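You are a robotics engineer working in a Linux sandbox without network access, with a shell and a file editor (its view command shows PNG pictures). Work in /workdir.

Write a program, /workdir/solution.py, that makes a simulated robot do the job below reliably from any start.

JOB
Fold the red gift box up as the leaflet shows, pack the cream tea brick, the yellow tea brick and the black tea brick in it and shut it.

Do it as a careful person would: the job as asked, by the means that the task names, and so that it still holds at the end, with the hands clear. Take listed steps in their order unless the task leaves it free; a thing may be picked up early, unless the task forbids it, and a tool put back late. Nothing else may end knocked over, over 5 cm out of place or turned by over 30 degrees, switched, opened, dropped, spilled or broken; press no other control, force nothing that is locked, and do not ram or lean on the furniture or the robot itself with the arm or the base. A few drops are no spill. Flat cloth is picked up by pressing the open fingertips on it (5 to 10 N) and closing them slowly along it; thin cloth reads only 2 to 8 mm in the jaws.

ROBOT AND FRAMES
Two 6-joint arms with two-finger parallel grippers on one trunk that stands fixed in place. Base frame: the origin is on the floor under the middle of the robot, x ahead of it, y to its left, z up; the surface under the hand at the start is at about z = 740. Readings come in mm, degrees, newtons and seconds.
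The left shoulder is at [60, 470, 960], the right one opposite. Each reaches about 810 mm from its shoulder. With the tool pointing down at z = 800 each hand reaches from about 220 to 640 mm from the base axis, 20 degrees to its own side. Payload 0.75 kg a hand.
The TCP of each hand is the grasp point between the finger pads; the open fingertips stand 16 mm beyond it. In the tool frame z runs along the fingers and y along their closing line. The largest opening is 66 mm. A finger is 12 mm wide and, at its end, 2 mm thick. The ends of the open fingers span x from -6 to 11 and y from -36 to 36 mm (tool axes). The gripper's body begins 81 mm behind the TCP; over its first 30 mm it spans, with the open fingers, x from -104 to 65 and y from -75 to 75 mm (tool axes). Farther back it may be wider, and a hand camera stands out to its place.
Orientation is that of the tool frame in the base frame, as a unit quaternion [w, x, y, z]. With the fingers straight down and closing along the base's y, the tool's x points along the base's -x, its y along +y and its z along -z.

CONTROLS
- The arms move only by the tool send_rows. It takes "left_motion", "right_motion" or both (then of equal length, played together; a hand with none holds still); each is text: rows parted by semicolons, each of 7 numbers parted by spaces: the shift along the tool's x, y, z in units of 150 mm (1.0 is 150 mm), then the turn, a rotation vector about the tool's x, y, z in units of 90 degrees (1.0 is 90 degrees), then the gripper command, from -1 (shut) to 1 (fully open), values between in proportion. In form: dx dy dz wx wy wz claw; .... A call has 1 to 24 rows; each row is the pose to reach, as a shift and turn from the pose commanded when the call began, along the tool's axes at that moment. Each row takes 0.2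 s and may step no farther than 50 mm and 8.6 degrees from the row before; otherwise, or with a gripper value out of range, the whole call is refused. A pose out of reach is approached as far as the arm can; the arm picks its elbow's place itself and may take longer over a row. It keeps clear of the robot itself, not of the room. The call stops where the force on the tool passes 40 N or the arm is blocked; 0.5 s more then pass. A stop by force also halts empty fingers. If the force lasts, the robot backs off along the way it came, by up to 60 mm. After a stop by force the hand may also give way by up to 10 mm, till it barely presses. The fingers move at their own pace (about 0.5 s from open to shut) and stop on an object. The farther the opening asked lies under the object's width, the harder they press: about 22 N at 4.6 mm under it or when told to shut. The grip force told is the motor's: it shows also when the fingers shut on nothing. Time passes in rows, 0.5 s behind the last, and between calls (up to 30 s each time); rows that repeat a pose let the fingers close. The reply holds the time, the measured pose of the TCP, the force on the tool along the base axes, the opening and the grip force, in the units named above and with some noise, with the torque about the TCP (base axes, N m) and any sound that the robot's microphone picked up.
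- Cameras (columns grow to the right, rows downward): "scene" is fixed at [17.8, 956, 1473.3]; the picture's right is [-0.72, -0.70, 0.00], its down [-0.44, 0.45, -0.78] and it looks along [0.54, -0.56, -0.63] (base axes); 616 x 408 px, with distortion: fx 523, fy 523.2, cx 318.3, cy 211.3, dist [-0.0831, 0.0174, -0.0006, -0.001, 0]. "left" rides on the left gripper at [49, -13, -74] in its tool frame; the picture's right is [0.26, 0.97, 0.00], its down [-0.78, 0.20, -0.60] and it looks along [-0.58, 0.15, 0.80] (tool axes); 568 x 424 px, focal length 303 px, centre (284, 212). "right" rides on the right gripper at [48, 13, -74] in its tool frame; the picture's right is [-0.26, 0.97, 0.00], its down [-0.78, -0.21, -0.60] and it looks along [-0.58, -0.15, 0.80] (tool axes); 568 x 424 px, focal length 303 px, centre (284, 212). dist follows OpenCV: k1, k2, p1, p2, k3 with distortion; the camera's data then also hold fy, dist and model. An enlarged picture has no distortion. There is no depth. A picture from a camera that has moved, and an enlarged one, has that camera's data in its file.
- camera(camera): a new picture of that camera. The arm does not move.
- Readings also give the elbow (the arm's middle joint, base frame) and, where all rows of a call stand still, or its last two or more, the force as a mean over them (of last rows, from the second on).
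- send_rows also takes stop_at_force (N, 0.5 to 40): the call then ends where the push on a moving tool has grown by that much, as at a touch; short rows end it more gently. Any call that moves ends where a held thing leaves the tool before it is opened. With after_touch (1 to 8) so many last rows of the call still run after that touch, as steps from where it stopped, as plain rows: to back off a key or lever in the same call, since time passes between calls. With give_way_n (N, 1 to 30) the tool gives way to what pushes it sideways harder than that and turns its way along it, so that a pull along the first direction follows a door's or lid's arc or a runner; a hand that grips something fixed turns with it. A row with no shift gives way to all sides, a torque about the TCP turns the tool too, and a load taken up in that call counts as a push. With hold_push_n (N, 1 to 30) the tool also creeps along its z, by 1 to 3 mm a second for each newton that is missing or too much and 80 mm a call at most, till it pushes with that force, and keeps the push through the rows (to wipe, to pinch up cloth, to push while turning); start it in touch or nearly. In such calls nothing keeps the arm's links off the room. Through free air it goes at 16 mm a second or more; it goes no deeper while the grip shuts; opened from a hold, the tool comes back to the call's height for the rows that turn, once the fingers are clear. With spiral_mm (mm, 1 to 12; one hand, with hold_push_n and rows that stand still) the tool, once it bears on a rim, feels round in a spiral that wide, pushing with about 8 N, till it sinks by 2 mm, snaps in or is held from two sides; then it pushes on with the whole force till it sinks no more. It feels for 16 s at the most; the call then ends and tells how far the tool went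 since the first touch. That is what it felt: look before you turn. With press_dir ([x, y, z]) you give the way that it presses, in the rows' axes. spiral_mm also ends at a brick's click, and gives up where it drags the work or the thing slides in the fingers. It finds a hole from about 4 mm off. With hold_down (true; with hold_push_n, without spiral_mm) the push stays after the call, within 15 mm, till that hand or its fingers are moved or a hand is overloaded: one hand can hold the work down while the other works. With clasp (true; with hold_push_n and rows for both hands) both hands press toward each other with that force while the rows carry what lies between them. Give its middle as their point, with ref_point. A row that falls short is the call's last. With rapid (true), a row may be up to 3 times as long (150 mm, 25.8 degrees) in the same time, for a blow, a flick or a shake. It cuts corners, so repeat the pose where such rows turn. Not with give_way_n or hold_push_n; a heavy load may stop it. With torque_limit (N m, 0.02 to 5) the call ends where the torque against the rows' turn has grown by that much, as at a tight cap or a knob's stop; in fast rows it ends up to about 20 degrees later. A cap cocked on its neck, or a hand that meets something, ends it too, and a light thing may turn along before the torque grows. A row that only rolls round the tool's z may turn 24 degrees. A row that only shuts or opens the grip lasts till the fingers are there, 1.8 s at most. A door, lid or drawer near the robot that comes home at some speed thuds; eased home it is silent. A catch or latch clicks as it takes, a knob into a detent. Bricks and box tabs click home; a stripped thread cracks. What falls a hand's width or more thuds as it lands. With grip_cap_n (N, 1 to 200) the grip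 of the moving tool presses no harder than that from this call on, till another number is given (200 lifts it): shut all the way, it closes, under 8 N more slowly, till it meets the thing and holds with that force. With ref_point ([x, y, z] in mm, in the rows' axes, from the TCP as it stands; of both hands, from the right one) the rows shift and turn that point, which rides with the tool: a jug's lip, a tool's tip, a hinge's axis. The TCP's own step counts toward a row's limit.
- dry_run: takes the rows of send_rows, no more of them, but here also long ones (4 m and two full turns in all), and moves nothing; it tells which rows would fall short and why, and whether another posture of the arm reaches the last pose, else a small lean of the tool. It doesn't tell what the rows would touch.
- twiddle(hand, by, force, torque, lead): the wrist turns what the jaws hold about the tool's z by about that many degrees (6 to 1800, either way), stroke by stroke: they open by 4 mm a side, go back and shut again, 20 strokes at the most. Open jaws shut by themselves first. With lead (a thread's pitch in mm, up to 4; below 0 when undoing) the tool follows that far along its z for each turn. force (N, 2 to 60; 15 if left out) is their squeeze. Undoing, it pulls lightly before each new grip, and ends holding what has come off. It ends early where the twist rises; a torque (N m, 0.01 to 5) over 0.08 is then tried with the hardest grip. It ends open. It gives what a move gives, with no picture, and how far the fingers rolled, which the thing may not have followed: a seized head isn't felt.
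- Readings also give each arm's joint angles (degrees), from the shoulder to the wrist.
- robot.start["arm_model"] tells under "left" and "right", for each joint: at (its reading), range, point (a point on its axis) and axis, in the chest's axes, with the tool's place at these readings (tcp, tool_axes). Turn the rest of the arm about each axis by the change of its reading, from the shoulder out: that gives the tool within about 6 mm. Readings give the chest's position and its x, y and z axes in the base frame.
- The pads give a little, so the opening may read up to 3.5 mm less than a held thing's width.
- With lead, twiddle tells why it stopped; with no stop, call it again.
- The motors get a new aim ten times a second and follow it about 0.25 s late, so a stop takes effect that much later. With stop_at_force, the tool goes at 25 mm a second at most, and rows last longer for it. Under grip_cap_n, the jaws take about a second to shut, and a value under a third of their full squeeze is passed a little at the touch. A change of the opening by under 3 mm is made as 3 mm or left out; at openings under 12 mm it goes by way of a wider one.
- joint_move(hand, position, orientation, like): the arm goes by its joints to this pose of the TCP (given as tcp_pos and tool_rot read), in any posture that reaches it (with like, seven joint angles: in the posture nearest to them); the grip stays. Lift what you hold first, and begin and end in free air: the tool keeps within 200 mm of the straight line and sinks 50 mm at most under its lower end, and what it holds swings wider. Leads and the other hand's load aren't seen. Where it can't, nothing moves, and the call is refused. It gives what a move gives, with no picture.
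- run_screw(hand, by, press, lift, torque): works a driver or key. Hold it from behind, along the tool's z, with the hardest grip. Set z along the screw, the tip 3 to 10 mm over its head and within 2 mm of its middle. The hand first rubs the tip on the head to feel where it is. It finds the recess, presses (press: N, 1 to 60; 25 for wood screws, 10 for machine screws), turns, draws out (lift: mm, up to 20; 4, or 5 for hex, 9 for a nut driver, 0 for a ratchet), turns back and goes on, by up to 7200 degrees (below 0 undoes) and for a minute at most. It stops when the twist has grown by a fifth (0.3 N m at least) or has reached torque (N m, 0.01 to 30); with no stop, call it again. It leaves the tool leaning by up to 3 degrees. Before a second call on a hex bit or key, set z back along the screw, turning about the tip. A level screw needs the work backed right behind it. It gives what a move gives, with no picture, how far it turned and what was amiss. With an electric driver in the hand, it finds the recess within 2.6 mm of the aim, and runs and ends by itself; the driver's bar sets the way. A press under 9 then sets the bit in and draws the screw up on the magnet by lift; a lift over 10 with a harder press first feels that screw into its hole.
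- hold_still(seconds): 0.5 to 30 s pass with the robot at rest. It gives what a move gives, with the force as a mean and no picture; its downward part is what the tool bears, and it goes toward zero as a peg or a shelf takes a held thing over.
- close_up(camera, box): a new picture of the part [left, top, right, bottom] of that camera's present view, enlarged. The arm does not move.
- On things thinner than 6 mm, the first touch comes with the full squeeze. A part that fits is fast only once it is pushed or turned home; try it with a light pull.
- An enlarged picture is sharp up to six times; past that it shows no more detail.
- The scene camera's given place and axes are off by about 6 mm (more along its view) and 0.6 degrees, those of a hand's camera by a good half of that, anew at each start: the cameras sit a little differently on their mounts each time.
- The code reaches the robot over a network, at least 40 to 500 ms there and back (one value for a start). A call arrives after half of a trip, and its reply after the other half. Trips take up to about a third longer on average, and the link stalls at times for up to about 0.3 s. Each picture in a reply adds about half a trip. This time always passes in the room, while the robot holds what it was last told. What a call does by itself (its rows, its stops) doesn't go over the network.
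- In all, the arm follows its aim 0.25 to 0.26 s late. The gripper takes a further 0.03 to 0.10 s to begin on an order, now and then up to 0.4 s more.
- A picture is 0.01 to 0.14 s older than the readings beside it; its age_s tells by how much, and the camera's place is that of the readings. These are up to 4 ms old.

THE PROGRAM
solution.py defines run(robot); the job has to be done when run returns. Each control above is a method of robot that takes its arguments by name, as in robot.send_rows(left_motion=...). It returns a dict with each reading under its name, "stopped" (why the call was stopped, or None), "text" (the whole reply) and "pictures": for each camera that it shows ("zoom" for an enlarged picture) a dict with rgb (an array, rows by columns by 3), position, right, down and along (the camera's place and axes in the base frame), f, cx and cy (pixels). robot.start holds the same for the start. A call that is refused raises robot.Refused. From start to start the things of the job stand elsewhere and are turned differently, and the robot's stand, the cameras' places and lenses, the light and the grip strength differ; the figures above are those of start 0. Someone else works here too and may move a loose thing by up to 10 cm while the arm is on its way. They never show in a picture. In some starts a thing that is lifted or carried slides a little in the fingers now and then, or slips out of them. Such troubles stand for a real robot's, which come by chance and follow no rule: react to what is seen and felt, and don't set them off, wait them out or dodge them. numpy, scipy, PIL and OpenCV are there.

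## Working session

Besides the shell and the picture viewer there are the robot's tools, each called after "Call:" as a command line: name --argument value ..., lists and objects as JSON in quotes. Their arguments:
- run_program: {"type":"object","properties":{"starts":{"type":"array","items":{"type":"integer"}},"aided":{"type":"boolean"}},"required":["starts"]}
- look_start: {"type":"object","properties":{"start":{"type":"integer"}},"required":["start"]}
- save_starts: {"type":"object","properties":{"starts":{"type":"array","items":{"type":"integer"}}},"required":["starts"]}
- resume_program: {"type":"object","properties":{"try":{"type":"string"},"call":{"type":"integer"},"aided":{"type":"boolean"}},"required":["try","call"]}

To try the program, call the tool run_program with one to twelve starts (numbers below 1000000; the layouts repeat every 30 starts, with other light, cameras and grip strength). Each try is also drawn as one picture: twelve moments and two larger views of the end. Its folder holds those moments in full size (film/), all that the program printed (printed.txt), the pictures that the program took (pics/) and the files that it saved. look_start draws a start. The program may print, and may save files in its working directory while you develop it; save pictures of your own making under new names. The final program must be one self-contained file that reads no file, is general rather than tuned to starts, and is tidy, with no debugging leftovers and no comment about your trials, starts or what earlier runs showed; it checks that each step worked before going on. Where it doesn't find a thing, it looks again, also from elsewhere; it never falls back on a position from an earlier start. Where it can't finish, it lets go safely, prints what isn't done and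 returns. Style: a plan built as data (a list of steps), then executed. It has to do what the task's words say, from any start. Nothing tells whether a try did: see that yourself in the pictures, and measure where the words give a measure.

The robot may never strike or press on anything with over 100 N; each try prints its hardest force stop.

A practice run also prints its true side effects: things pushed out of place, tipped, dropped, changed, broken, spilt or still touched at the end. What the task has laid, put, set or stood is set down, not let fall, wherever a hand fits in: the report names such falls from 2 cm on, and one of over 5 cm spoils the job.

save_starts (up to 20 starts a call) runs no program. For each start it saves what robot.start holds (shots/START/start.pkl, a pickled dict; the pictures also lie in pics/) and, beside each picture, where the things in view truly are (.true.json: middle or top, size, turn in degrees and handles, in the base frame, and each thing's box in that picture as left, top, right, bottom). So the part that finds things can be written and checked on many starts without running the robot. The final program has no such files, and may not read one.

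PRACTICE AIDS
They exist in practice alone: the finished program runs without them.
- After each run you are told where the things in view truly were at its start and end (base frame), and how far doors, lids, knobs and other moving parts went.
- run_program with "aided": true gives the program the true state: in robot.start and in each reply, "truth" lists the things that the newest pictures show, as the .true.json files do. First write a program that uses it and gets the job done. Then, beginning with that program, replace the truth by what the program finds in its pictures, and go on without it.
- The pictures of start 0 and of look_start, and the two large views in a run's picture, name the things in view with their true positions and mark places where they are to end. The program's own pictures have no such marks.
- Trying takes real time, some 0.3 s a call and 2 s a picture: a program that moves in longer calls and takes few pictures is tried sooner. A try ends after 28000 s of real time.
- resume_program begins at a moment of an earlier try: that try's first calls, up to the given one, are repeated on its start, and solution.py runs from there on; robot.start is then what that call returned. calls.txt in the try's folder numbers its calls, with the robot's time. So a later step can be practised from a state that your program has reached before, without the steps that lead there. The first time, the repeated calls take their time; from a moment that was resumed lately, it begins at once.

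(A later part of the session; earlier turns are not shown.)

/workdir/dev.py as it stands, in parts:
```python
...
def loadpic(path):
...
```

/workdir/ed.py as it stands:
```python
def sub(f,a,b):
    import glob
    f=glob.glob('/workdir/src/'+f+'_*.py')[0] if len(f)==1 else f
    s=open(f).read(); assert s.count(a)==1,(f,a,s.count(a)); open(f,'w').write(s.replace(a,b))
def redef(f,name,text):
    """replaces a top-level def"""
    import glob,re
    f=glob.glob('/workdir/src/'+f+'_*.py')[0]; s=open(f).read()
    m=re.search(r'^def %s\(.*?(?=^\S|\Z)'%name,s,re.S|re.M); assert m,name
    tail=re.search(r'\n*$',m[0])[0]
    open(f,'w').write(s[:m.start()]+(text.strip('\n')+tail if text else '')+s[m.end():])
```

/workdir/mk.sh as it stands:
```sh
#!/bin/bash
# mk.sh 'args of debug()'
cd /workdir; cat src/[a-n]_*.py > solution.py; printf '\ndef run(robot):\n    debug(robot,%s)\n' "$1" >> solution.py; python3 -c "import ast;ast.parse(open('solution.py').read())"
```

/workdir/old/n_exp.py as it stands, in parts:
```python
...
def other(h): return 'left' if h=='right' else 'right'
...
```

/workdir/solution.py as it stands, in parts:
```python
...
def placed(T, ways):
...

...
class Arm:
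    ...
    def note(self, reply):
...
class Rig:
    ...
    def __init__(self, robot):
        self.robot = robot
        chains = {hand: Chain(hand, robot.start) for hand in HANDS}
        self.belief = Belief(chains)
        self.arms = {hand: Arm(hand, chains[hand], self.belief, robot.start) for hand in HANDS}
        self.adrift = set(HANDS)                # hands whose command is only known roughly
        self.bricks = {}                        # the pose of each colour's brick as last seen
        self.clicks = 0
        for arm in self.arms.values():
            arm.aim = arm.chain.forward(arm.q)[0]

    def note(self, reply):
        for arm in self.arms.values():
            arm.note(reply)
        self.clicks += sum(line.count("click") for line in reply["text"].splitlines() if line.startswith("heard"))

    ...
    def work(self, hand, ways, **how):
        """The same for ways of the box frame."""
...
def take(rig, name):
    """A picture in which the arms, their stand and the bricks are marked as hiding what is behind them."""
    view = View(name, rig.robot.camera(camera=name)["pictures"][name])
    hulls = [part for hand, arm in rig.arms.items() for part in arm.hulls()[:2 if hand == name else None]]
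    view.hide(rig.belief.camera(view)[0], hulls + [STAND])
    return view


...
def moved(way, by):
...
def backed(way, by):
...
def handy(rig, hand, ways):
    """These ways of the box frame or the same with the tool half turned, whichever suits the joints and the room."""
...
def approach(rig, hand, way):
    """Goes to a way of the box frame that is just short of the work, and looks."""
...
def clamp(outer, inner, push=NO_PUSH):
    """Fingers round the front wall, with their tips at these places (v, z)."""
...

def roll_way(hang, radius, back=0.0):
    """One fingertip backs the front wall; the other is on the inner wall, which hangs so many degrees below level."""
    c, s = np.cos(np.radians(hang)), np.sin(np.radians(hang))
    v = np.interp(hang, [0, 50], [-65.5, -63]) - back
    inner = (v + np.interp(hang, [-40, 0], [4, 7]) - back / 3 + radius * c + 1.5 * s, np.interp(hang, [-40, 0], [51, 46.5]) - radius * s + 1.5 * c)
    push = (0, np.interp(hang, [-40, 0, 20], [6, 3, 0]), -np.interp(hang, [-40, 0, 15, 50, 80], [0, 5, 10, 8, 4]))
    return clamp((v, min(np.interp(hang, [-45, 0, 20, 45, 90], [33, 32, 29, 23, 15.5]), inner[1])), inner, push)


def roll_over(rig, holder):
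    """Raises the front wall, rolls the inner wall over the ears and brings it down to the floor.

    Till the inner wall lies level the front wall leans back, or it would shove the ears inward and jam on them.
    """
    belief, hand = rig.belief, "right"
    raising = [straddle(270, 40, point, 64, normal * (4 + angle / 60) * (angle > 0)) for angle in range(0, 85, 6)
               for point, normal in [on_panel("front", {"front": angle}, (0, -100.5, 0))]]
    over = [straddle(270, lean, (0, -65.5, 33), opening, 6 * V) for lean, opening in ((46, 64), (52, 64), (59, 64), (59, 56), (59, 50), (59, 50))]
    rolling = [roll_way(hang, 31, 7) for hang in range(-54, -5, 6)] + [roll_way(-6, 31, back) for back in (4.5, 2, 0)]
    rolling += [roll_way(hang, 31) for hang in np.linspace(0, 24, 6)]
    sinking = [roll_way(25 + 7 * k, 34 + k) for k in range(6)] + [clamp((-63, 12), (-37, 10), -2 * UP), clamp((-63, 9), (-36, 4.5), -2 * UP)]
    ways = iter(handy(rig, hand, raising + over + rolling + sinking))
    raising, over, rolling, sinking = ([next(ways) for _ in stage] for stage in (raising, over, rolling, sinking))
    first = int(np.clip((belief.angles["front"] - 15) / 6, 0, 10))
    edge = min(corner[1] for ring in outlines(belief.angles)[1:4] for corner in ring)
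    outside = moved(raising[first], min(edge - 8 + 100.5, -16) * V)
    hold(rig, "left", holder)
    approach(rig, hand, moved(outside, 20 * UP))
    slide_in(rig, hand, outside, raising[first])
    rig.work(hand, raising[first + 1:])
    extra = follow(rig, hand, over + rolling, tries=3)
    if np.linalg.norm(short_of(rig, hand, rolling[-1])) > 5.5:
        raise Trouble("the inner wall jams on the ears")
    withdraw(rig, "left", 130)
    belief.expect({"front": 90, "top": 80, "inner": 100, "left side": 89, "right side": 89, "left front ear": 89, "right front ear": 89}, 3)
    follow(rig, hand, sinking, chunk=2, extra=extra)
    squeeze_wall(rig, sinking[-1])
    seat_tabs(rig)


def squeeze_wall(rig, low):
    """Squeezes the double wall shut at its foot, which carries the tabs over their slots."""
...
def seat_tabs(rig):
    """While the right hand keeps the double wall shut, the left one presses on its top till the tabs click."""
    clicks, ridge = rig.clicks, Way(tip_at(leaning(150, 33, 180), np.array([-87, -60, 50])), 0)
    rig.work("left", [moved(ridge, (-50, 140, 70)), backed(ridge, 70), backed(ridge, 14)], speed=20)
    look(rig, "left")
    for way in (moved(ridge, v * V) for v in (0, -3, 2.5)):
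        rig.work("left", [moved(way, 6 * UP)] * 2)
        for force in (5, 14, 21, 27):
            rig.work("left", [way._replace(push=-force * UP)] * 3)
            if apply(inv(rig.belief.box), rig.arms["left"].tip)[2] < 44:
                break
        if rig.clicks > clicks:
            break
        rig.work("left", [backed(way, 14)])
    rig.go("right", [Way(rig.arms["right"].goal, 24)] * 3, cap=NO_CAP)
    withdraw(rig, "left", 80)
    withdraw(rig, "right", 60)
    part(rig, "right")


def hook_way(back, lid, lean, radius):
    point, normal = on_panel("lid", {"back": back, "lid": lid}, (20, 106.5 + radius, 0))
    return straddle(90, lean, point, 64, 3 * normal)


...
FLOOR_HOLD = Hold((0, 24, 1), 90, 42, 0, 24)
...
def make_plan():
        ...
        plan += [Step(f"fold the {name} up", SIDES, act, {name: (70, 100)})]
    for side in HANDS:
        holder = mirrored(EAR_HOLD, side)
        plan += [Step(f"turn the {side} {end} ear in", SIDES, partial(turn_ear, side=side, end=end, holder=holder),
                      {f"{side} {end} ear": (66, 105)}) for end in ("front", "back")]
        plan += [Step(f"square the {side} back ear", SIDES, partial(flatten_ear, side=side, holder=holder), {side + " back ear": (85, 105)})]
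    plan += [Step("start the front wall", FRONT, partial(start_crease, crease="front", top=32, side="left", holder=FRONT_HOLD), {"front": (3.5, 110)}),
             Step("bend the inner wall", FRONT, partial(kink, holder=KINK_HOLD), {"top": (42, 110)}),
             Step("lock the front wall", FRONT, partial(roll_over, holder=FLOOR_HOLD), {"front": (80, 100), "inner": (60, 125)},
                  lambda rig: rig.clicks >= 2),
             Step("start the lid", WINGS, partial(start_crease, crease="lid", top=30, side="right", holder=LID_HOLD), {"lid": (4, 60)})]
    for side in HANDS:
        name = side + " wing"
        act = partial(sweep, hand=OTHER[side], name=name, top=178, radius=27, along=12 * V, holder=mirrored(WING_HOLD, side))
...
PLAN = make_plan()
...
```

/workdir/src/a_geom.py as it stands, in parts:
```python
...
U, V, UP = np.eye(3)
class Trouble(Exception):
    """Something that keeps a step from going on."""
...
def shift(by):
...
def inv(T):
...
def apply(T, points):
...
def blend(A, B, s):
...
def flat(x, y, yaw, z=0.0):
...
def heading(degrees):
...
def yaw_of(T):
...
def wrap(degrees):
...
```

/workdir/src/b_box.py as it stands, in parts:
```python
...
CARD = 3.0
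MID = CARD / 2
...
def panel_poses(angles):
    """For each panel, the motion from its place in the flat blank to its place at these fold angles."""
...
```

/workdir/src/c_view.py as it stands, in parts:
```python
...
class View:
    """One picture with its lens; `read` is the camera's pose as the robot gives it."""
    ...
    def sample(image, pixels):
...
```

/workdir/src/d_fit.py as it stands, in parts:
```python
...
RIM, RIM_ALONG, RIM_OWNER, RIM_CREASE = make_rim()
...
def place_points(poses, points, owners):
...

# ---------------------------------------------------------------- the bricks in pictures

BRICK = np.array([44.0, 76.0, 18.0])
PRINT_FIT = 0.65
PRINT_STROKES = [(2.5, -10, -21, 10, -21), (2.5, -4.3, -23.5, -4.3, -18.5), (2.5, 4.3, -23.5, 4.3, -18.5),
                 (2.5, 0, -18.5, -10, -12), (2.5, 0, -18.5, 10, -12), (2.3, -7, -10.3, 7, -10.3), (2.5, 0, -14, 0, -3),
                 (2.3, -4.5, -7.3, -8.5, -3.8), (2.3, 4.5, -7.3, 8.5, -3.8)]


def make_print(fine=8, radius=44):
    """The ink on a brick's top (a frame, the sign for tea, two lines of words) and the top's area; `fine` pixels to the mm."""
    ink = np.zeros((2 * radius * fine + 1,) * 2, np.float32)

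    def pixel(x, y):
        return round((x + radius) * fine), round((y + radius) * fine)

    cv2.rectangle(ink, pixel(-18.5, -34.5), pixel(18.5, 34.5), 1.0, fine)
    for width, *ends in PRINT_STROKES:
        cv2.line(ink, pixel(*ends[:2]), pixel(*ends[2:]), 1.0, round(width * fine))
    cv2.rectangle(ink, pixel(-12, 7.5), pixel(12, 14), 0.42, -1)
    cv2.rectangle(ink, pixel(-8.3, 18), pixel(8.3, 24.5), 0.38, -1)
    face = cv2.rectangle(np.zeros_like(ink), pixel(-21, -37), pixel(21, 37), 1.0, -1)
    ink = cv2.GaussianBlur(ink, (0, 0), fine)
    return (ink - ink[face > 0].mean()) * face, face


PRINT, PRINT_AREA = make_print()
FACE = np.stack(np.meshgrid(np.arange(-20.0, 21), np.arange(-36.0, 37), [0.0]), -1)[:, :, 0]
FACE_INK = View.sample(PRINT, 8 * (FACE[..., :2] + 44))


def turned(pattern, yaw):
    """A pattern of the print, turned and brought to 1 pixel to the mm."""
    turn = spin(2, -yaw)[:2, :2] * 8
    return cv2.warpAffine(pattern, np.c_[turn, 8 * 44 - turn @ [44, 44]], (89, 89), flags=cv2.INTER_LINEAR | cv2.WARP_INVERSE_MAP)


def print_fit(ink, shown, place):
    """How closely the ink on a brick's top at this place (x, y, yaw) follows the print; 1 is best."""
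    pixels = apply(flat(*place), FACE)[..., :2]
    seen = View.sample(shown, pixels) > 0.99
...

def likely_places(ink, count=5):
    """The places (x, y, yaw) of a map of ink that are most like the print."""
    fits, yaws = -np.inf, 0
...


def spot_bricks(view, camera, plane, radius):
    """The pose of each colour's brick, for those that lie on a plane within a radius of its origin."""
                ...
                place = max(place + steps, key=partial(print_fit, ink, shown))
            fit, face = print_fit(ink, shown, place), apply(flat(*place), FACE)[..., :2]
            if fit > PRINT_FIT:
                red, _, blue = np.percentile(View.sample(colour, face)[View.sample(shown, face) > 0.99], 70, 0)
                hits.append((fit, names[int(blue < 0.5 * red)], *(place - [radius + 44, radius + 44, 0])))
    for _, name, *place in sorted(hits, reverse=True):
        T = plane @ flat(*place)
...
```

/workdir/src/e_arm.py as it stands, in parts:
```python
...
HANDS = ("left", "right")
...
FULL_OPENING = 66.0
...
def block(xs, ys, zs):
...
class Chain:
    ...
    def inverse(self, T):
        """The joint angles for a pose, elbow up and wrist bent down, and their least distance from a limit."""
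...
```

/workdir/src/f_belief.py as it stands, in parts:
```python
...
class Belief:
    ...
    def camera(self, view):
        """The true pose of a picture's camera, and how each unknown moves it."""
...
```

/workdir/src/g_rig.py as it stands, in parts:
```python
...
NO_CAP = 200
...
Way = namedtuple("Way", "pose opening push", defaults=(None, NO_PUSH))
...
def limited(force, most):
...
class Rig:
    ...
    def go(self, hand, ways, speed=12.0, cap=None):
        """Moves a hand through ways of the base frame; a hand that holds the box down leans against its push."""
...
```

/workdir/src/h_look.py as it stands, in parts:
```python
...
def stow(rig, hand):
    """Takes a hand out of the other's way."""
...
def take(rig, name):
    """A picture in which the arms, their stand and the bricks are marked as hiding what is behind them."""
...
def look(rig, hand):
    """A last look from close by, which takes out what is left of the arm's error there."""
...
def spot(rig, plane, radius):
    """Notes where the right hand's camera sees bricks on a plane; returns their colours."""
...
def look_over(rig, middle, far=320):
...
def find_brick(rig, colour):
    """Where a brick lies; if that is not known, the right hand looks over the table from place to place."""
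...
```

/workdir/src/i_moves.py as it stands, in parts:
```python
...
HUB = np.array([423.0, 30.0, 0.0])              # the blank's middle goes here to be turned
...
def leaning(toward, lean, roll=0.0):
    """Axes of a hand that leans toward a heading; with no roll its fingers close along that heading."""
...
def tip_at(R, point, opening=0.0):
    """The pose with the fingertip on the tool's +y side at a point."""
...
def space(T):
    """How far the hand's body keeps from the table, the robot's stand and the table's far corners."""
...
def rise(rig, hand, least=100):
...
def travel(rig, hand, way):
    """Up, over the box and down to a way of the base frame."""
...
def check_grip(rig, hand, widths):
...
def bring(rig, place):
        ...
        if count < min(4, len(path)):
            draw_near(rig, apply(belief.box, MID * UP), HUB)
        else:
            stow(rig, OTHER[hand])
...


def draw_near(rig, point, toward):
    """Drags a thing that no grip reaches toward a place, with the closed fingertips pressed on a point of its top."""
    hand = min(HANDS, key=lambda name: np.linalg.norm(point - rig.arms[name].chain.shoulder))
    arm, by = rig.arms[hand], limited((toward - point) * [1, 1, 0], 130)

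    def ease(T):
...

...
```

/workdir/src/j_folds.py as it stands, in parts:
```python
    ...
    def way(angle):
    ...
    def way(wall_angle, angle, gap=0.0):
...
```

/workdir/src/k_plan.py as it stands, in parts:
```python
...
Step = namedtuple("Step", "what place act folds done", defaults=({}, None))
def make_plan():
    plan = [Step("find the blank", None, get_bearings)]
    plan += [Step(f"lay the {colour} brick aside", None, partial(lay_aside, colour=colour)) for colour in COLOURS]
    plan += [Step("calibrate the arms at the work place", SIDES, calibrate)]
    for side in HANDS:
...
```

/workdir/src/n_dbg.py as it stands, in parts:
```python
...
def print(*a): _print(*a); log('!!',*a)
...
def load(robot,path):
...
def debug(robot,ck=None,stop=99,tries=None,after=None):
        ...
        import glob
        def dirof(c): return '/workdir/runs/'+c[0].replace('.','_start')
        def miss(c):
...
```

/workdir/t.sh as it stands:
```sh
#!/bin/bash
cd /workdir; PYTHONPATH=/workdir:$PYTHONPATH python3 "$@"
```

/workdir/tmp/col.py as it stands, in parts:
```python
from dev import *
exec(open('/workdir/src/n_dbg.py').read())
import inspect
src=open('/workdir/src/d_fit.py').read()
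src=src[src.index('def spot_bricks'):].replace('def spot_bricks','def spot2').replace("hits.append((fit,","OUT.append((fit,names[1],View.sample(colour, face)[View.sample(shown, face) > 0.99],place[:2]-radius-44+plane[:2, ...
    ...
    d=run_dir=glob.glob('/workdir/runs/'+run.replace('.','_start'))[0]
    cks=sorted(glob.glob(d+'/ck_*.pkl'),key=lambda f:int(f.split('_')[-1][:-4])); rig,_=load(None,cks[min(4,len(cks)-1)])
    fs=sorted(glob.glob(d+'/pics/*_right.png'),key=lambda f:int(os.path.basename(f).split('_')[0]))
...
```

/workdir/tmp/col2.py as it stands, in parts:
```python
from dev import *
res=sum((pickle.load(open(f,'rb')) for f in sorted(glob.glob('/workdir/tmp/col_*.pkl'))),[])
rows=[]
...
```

```bash
cd /workdir && cat > tmp/e1.py <<'E'
from ed import *
sub('d','''            fit, face = print_fit(ink, shown, place), apply(flat(*place), FACE)[..., :2]
            if fit > PRINT_FIT:
                red, _, blue = np.percentile(View.sample(colour, face)[View.sample(shown, face) > 0.99], 70, 0)
                hits.append((fit, names[int(blue < 0.5 * red)], *(place - [radius + 44, radius + 44, 0])))
''','''            fit = print_fit(ink, shown, place)
            if fit > PRINT_FIT:
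                hits.append((fit, names[is_yellow(colour, shown, place)], *(place - [radius + 44, radius + 44, 0])))
''')
sub('d','''def likely_places(''','''def is_yellow(colour, shown, place):
    """Dark ink on yellow paper hardly shows in blue light, whatever the glare and the exposure."""
    pixels = apply(flat(*place), FACE)[..., :2]
    seen = View.sample(shown, pixels) > 0.99
    _, green, blue = (FACE_INK[seen].mean() - FACE_INK[seen]) @ View.sample(colour, pixels)[seen]
    return bool(blue < 0.65 * green)


def likely_places(''')
s=open('/workdir/src/j_folds.py').read()
head=s[:s.index('# ---------------------------------------------------------------- the bricks')]
open('/workdir/src/j_folds.py','w').write(head+'''# ---------------------------------------------------------------- the bricks

COLOURS = ("cream", "yellow", "black")
SLOTS = dict(zip(COLOURS, (-52, 0, 52)))        # along the box's U
BRICK_WIDTHS = (38, 48)
WAITING = [flat(x, -275, 0) for x in (335, 415, 495)]
OPEN_TABLE = np.array([400.0, -150.0])
FOOTPRINT = block(np.linspace(-22, 22, 5), np.linspace(-38, 38, 7), (0,))
FINGERTIPS = block((-29, 29), (-5, 5), (0,))


def brick_grip(lean):
    """In the brick's frame; the hand's camera is on its +y side."""
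    return tip_at(leaning(90, lean, -90), 8 * UP)


def facing(T, other):
    """A brick's pose, half turned if that brings it nearer to another."""
    return max((T, T @ flat(0, 0, 180)), key=lambda option: option[:3, 0] @ other[:3, 0])


def is_near(brick, place, mm, degrees):
    brick = facing(brick, place)
    return np.linalg.norm((brick - place)[:2, 3]) < mm and abs(wrap(yaw_of(brick) - yaw_of(place))) < degrees


def clearance(brick, points):
    """How far these points keep from a brick's sides."""
    return (np.abs(apply(inv(brick), points)[:, :2]) - BRICK[:2] / 2).max(1).min()


def elbow_room(brick, other):
    """How far a brick and the fingertips round it keep from another."""
    return clearance(other, apply(brick, np.vstack([FOOTPRINT, FINGERTIPS])))


def other_bricks(rig, colour):
    return [find_brick(rig, other) for other in COLOURS if other != colour]


def carrying_plan(rig, brick, places, leans):
    """The easiest way to take a brick to one of these places: the grip and the tool's poses here and there."""
    arm, options = rig.arms["right"], []
    for lean, turn, place in product(leans, (0, 180), places):
        grip = brick_grip(lean)
        here, there = brick @ flat(0, 0, turn) @ grip, place @ grip
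        poses = [shift(up * UP) @ blend(here, there, s) for s, up in ((0, 0), (0, 45), (0.5, 45), (1, 45), (1, 0))]
        roll = abs(arm.chain.inverse(here)[0][5] - arm.chain.inverse(there)[0][5])
        if roll < 170 and all(arm.room(T) > 3 and space(T) > 10 for T in poses):
            options.append((abs(lean) + roll / 20, grip, here, there))
    return min(options, key=lambda option: option[0])[1:] if options else None


def drag_brick(rig, brick, others):
    """Drags a brick toward the open table before the right arm, past the box and the other bricks."""
    box = apply(rig.belief.box, place_points(panel_poses(rig.belief.angles), RIM, RIM_OWNER))
    things = np.vstack([box] + [apply(other, FOOTPRINT) for other in others])

    def merit(step):
        room = min(25, *(clearance(shift(s * step) @ brick, things) for s in (0.3, 0.65, 1)))
        return 3 * room - np.linalg.norm((brick[:3, 3] + step)[:2] - OPEN_TABLE)

    step = max((length * heading(way) for length in (60, 120) for way in range(0, 360, 15)), key=merit)
    rig.bricks.clear()
    draw_near(rig, apply(brick, BRICK[2] * UP), step)


def pick(rig, colour, places, leans):
    """Takes a brick after a last look from above; returns the grip, the tool's pose there and the place to carry it to."""
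    for _ in range(6):
        others, brick = other_bricks(rig, colour), find_brick(rig, colour)
        plan = carrying_plan(rig, brick, places(others), leans)
        if plan is None or min(elbow_room(brick, other) for other in others) < -3:
            drag_brick(rig, brick, others)
            continue
        grip, here, there = plan
        stow(rig, "left")
        travel(rig, "right", Way(shift(45 * UP) @ here, FULL_OPENING))
        del rig.bricks[colour]
        if colour in spot(rig, brick, 130) and is_near(rig.bricks[colour], brick, 8, 8):
            here = facing(rig.bricks.pop(colour), here @ inv(grip)) @ grip
            rig.go("right", [Way(shift(18 * UP) @ here, 54)])
            rig.go("right", [Way(here)])
            rig.go("right", [Way(here, 0)] * 2, cap=15)
            check_grip(rig, "right", BRICK_WIDTHS)
            return grip, here, there @ inv(grip)
        rise(rig, "right")
    raise Trouble(f"the {colour} brick cannot be taken")


def carry(rig, poses, height):
    """Carries the brick at a height over these poses of the tool."""
    rig.go("right", [Way(shift(height * UP) @ T) for T in poses], speed=20)
    check_grip(rig, "right", BRICK_WIDTHS)


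def grip_as_seen(rig, colour, grip):
    """The grip on the carried brick, which may have slid in the fingers."""
    tool = rig.arms["right"].tool
    brick = tool @ inv(grip)
    view = take(rig, "right")
    seen = spot_bricks(view, rig.belief.camera(view)[0], brick, 25).get(colour, brick)
    rig.bricks[colour] = facing(seen, brick)
    return inv(rig.bricks[colour]) @ tool


def lower(rig, there):
    rig.go("right", [Way(shift(4 * UP) @ there), Way(there, None, -2 * UP)], speed=14)
    check_grip(rig, "right", BRICK_WIDTHS)
    if rig.arms["right"].tool[2, 3] > there[2, 3] + 8:
        raise Trouble("something lies where the brick should go")


def let_loose(rig, colour, there, grip):
    """Opens the fingers and looks where the brick lies."""
    rig.bricks.pop(colour, None)
    rig.go("right", [Way(there, 51)] * 2, cap=NO_CAP)
    rig.go("right", [Way(shift(20 * UP) @ there), Way(shift(55 * UP) @ there, FULL_OPENING)], speed=16)
    spot(rig, there @ inv(grip), 60)
    rise(rig, "right")
    find_brick(rig, colour)


def move_brick(rig, colour, places, leans, height, aim=None):
    """Carries a brick to one of the places that the others leave, which `aim` may correct. If something is amiss there, it goes back."""
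    grip, here, place = pick(rig, colour, places, leans)
    try:
        carry(rig, [here, place @ grip], height)
        if aim:
            grip = grip_as_seen(rig, colour, grip)
            place = aim()
            carry(rig, [place @ grip], height - 3)
        lower(rig, place @ grip)
    except Trouble:
        rig.bricks.clear()
        check_grip(rig, "right", BRICK_WIDTHS)
        carry(rig, [place @ grip, here], height + 3)
        lower(rig, here)
        let_loose(rig, colour, here, grip)
        raise
    let_loose(rig, colour, place @ grip, grip)


def strays(rig):
    """The bricks that are not in the row to the right, the nearest to it first."""
    bricks = {colour: find_brick(rig, colour) for colour in COLOURS}
    return sorted((colour for colour, brick in bricks.items() if not any(is_near(brick, T, 15, 15) for T in WAITING)),
                  key=lambda colour: bricks[colour][1, 3])


def lay_aside(rig):
    """Puts one more brick into the row to the right, out of the blank's way."""
    def places(others):
        return [shift(rig.belief.table * UP) @ T @ flat(0, 0, turn) for T in WAITING for turn in (0, 180)
                if all(min(elbow_room(T, other), elbow_room(other, T)) > 6 for other in others)]

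    for colour in strays(rig)[:1]:
        move_brick(rig, colour, places, (0, 15, -15, 28, -28, 38), 30)


def slot(rig, colour):
    """The place of a brick on the box's floor."""
    return rig.belief.box @ flat(SLOTS[colour], 3, 0, CARD)


def is_packed(rig, colour):
    return is_near(find_brick(rig, colour), slot(rig, colour), 12, 10)


def pack(rig, colour):
    """Sets a brick on the box's floor."""
    def aim():
        look(rig, "right")
        return slot(rig, colour)

    move_brick(rig, colour, lambda others: [slot(rig, colour)], (0, -15, 15, 28), 56, aim)


def count_bricks(rig):
    """Looks into the box and packs again what is not at its place."""
    rig.bricks.clear()
    look_over(rig, apply(rig.belief.box, (0, -10, CARD)), 240)
    for colour in COLOURS:
        if not is_packed(rig, colour):
            pack(rig, colour)
''')
sub('i','''def draw_near(rig, point, toward):
    """Drags a thing that no grip reaches toward a place, with the closed fingertips pressed on a point of its top."""
    hand = min(HANDS, key=lambda name: np.linalg.norm(point - rig.arms[name].chain.shoulder))
    arm, by = rig.arms[hand], limited((toward - point) * [1, 1, 0], 130)
''','''def draw_near(rig, point, by):
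    """Drags a thing that no grip reaches, with the closed fingertips pressed on a point of its top."""
    hand = min(HANDS, key=lambda name: np.linalg.norm(point - rig.arms[name].chain.shoulder))
    arm = rig.arms[hand]
''')
sub('i','''            draw_near(rig, apply(belief.box, MID * UP), HUB)
''','''            floor = apply(belief.box, MID * UP)
            draw_near(rig, floor, limited((HUB - floor) * [1, 1, 0], 130))
''')
sub('k','''    plan += [Step(f"lay the {colour} brick aside", None, partial(lay_aside, colour=colour)) for colour in COLOURS]
''','''    plan += [Step(f"lay the {nth} brick aside", None, lay_aside, {}, lambda rig, rest=rest: len(strays(rig)) <= rest)
             for nth, rest in (("first", 2), ("second", 1), ("third", 0))]
''')
E
./t.sh tmp/e1.py; grep -n "def is_packed" -A3 src/j_folds.py; cat > tmp/col3.py <<'E'
from dev import *
exec(open('/workdir/src/n_dbg.py').read())
src=open('/workdir/src/d_fit.py').read()
src=src[src.index('def is_yellow'):src.index('def likely_places')].replace("    return bool","    OUT.append((blue/green,green,np.percentile(View.sample(colour, pixels)[seen],70,0)));return bool")
exec(src)
old=sum((pickle.load(open(f,'rb')) for f in sorted(glob.glob('/workdir/tmp/col_*.pkl'))),[])
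OUT=[]; rigs={}
for run,n in sorted({r[:2] for r in old}):
    d=glob.glob('/workdir/runs/'+run.replace('.','_start'))[0]
    if run not in rigs:
        cks=sorted(glob.glob(d+'/ck_*.pkl'),key=lambda f:int(f.split('_')[-1][:-4])); rigs[run]=load(None,cks[min(4,len(cks)-1)])[0]
    rig=rigs[run]; v=View('right',loadpic(d+'/pics/%03d_right'%n)); C=rig.belief.camera(v)[0]
    mid=C[:3,3]+C[:3,2]*(rig.belief.table-C[2,3])/C[2,2]; spot_bricks(v,C,shift(mid),190)
r=np.array([o[0] for o in OUT if o[1]>0]); print(np.histogram(r,np.arange(0,1.4,.05))[0])
E
./t.sh tmp/col3.py
```

```text
490:def is_packed(rig, colour):
491-    return is_near(find_brick(rig, colour), slot(rig, colour), 12, 10)
492-
493-
[0 0 0 0 0 0 0 0 0 0 0 0 0 0 0 0 0 0 0 0 0 0 0 0 0 0 0]
!! [0 0 0 0 0 0 0 0 0 0 0 0 0 0 0 0 0 0 0 0 0 0 0 0 0 0 0]
```

```bash
cd /workdir && sed -i 's/^exec(src)/import dev; exec(src,dev.__dict__)/; s/^OUT=\[\]; rigs/OUT=dev.OUT=[]; rigs/' tmp/col3.py && ./t.sh tmp/col3.py | head -1
```

```text
[ 2  2 11 21 22 25  8  0  0  0  0  0  0  0  0  0 22 43 20  0  1  1  3  0  0  0  0]
```

```bash
cd /workdir && cat > tmp/e2.py <<'E'
from ed import *
sub('d','blue < 0.65 * green','blue < 0.58 * green')
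sub('j','''    squeeze_wall(rig, sinking[-1])
    seat_tabs(rig)
''','''    return sinking[-1]
''')
sub('j','''"""Raises the front wall, rolls the inner wall over the ears and brings it down to the floor.
''','''"""Raises the front wall, rolls the inner wall over the ears and brings it down to the floor; returns the last way.
''')
sub('j','''[clamp((-63, 12), (-37, 10), -2 * UP), clamp((-63, 9), (-36, 4.5), -2 * UP)]''','''[clamp((-63, 12), (-37, 10), -2 * UP), WALL_FOOT]''')
sub('j','''def roll_way(''','''WALL_FOOT = clamp((-63, 9), (-36, 4.5), -2 * UP)
RIDGE = Way(tip_at(leaning(150, 33, 180), np.array([-87, -60, 50])), 0)
BEHIND_RIDGE = moved(RIDGE, (-50, 140, 70))


def roll_way(''')
sub('j','''    clicks, ridge = rig.clicks, Way(tip_at(leaning(150, 33, 180), np.array([-87, -60, 50])), 0)
    rig.work("left", [moved(ridge, (-50, 140, 70)), backed(ridge, 70), backed(ridge, 14)], speed=20)
    look(rig, "left")
    for way in (moved(ridge, v * V) for v in (0, -3, 2.5)):''','''    clicks = rig.clicks
    rig.work("left", [BEHIND_RIDGE, backed(RIDGE, 70), backed(RIDGE, 14)], speed=20)
    look(rig, "left")
    for way in (moved(RIDGE, v * V) for v in (0, -3, 2.5)):''')
sub('j','''def hook_way(''','''def lock_front(rig, holder):
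    """Brings the inner wall down over the ears, unless it is there already, and seats its tabs."""
    angles = rig.belief.angles
    if angles["front"] > 75 and angles["top"] + angles["inner"] > 140:
        wide, low = handy(rig, "right", [clamp((-72, 11), (-22, 5)), WALL_FOOT])
        travel(rig, "left", placed(rig.belief.box, [BEHIND_RIDGE])[0])
        approach(rig, "right", moved(wide, 60 * UP))
        rig.work("right", [wide])
    else:
        low = roll_over(rig, holder)
    squeeze_wall(rig, low)
    seat_tabs(rig)


def hook_way(''')
sub('k','partial(roll_over, holder=FLOOR_HOLD), {"front": (80, 100), "inner": (60, 125)}','partial(lock_front, holder=FLOOR_HOLD), {"front": (80, 100), "inner": (60, 160)}')
sub('g','''        for arm in self.arms.values():
            arm.note(reply)
        self.clicks += sum(line.count("click") for line in reply["text"].splitlines() if line.startswith("heard"))
''','''        for arm in self.arms.values():
            arm.note(reply)
        self.listen(reply)

    def listen(self, reply):
        self.clicks += sum(line.count("click") for line in reply["text"].splitlines() if line.startswith("heard"))
''')
sub('h','''    view = View(name, rig.robot.camera(camera=name)["pictures"][name])
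''','''    reply = rig.robot.camera(camera=name)
    rig.listen(reply)
    view = View(name, reply["pictures"][name])
''')
E
./t.sh tmp/e2.py && ./mk.sh 'tries=3' && python3 -c "
exec(open('/workdir/solution.py').read()); print(len(PLAN))"; grep -h "heard" runs/080*/log.txt
```

```text
29
!! 29
   [542] seat_tabs<roll_over ['heard: click, click']
   [551] seat_tabs<roll_over ['heard: click, click']
   [567] seat_tabs<roll_over ['heard: click, click']
   [526] seat_tabs<roll_over ['heard: click, click']
```

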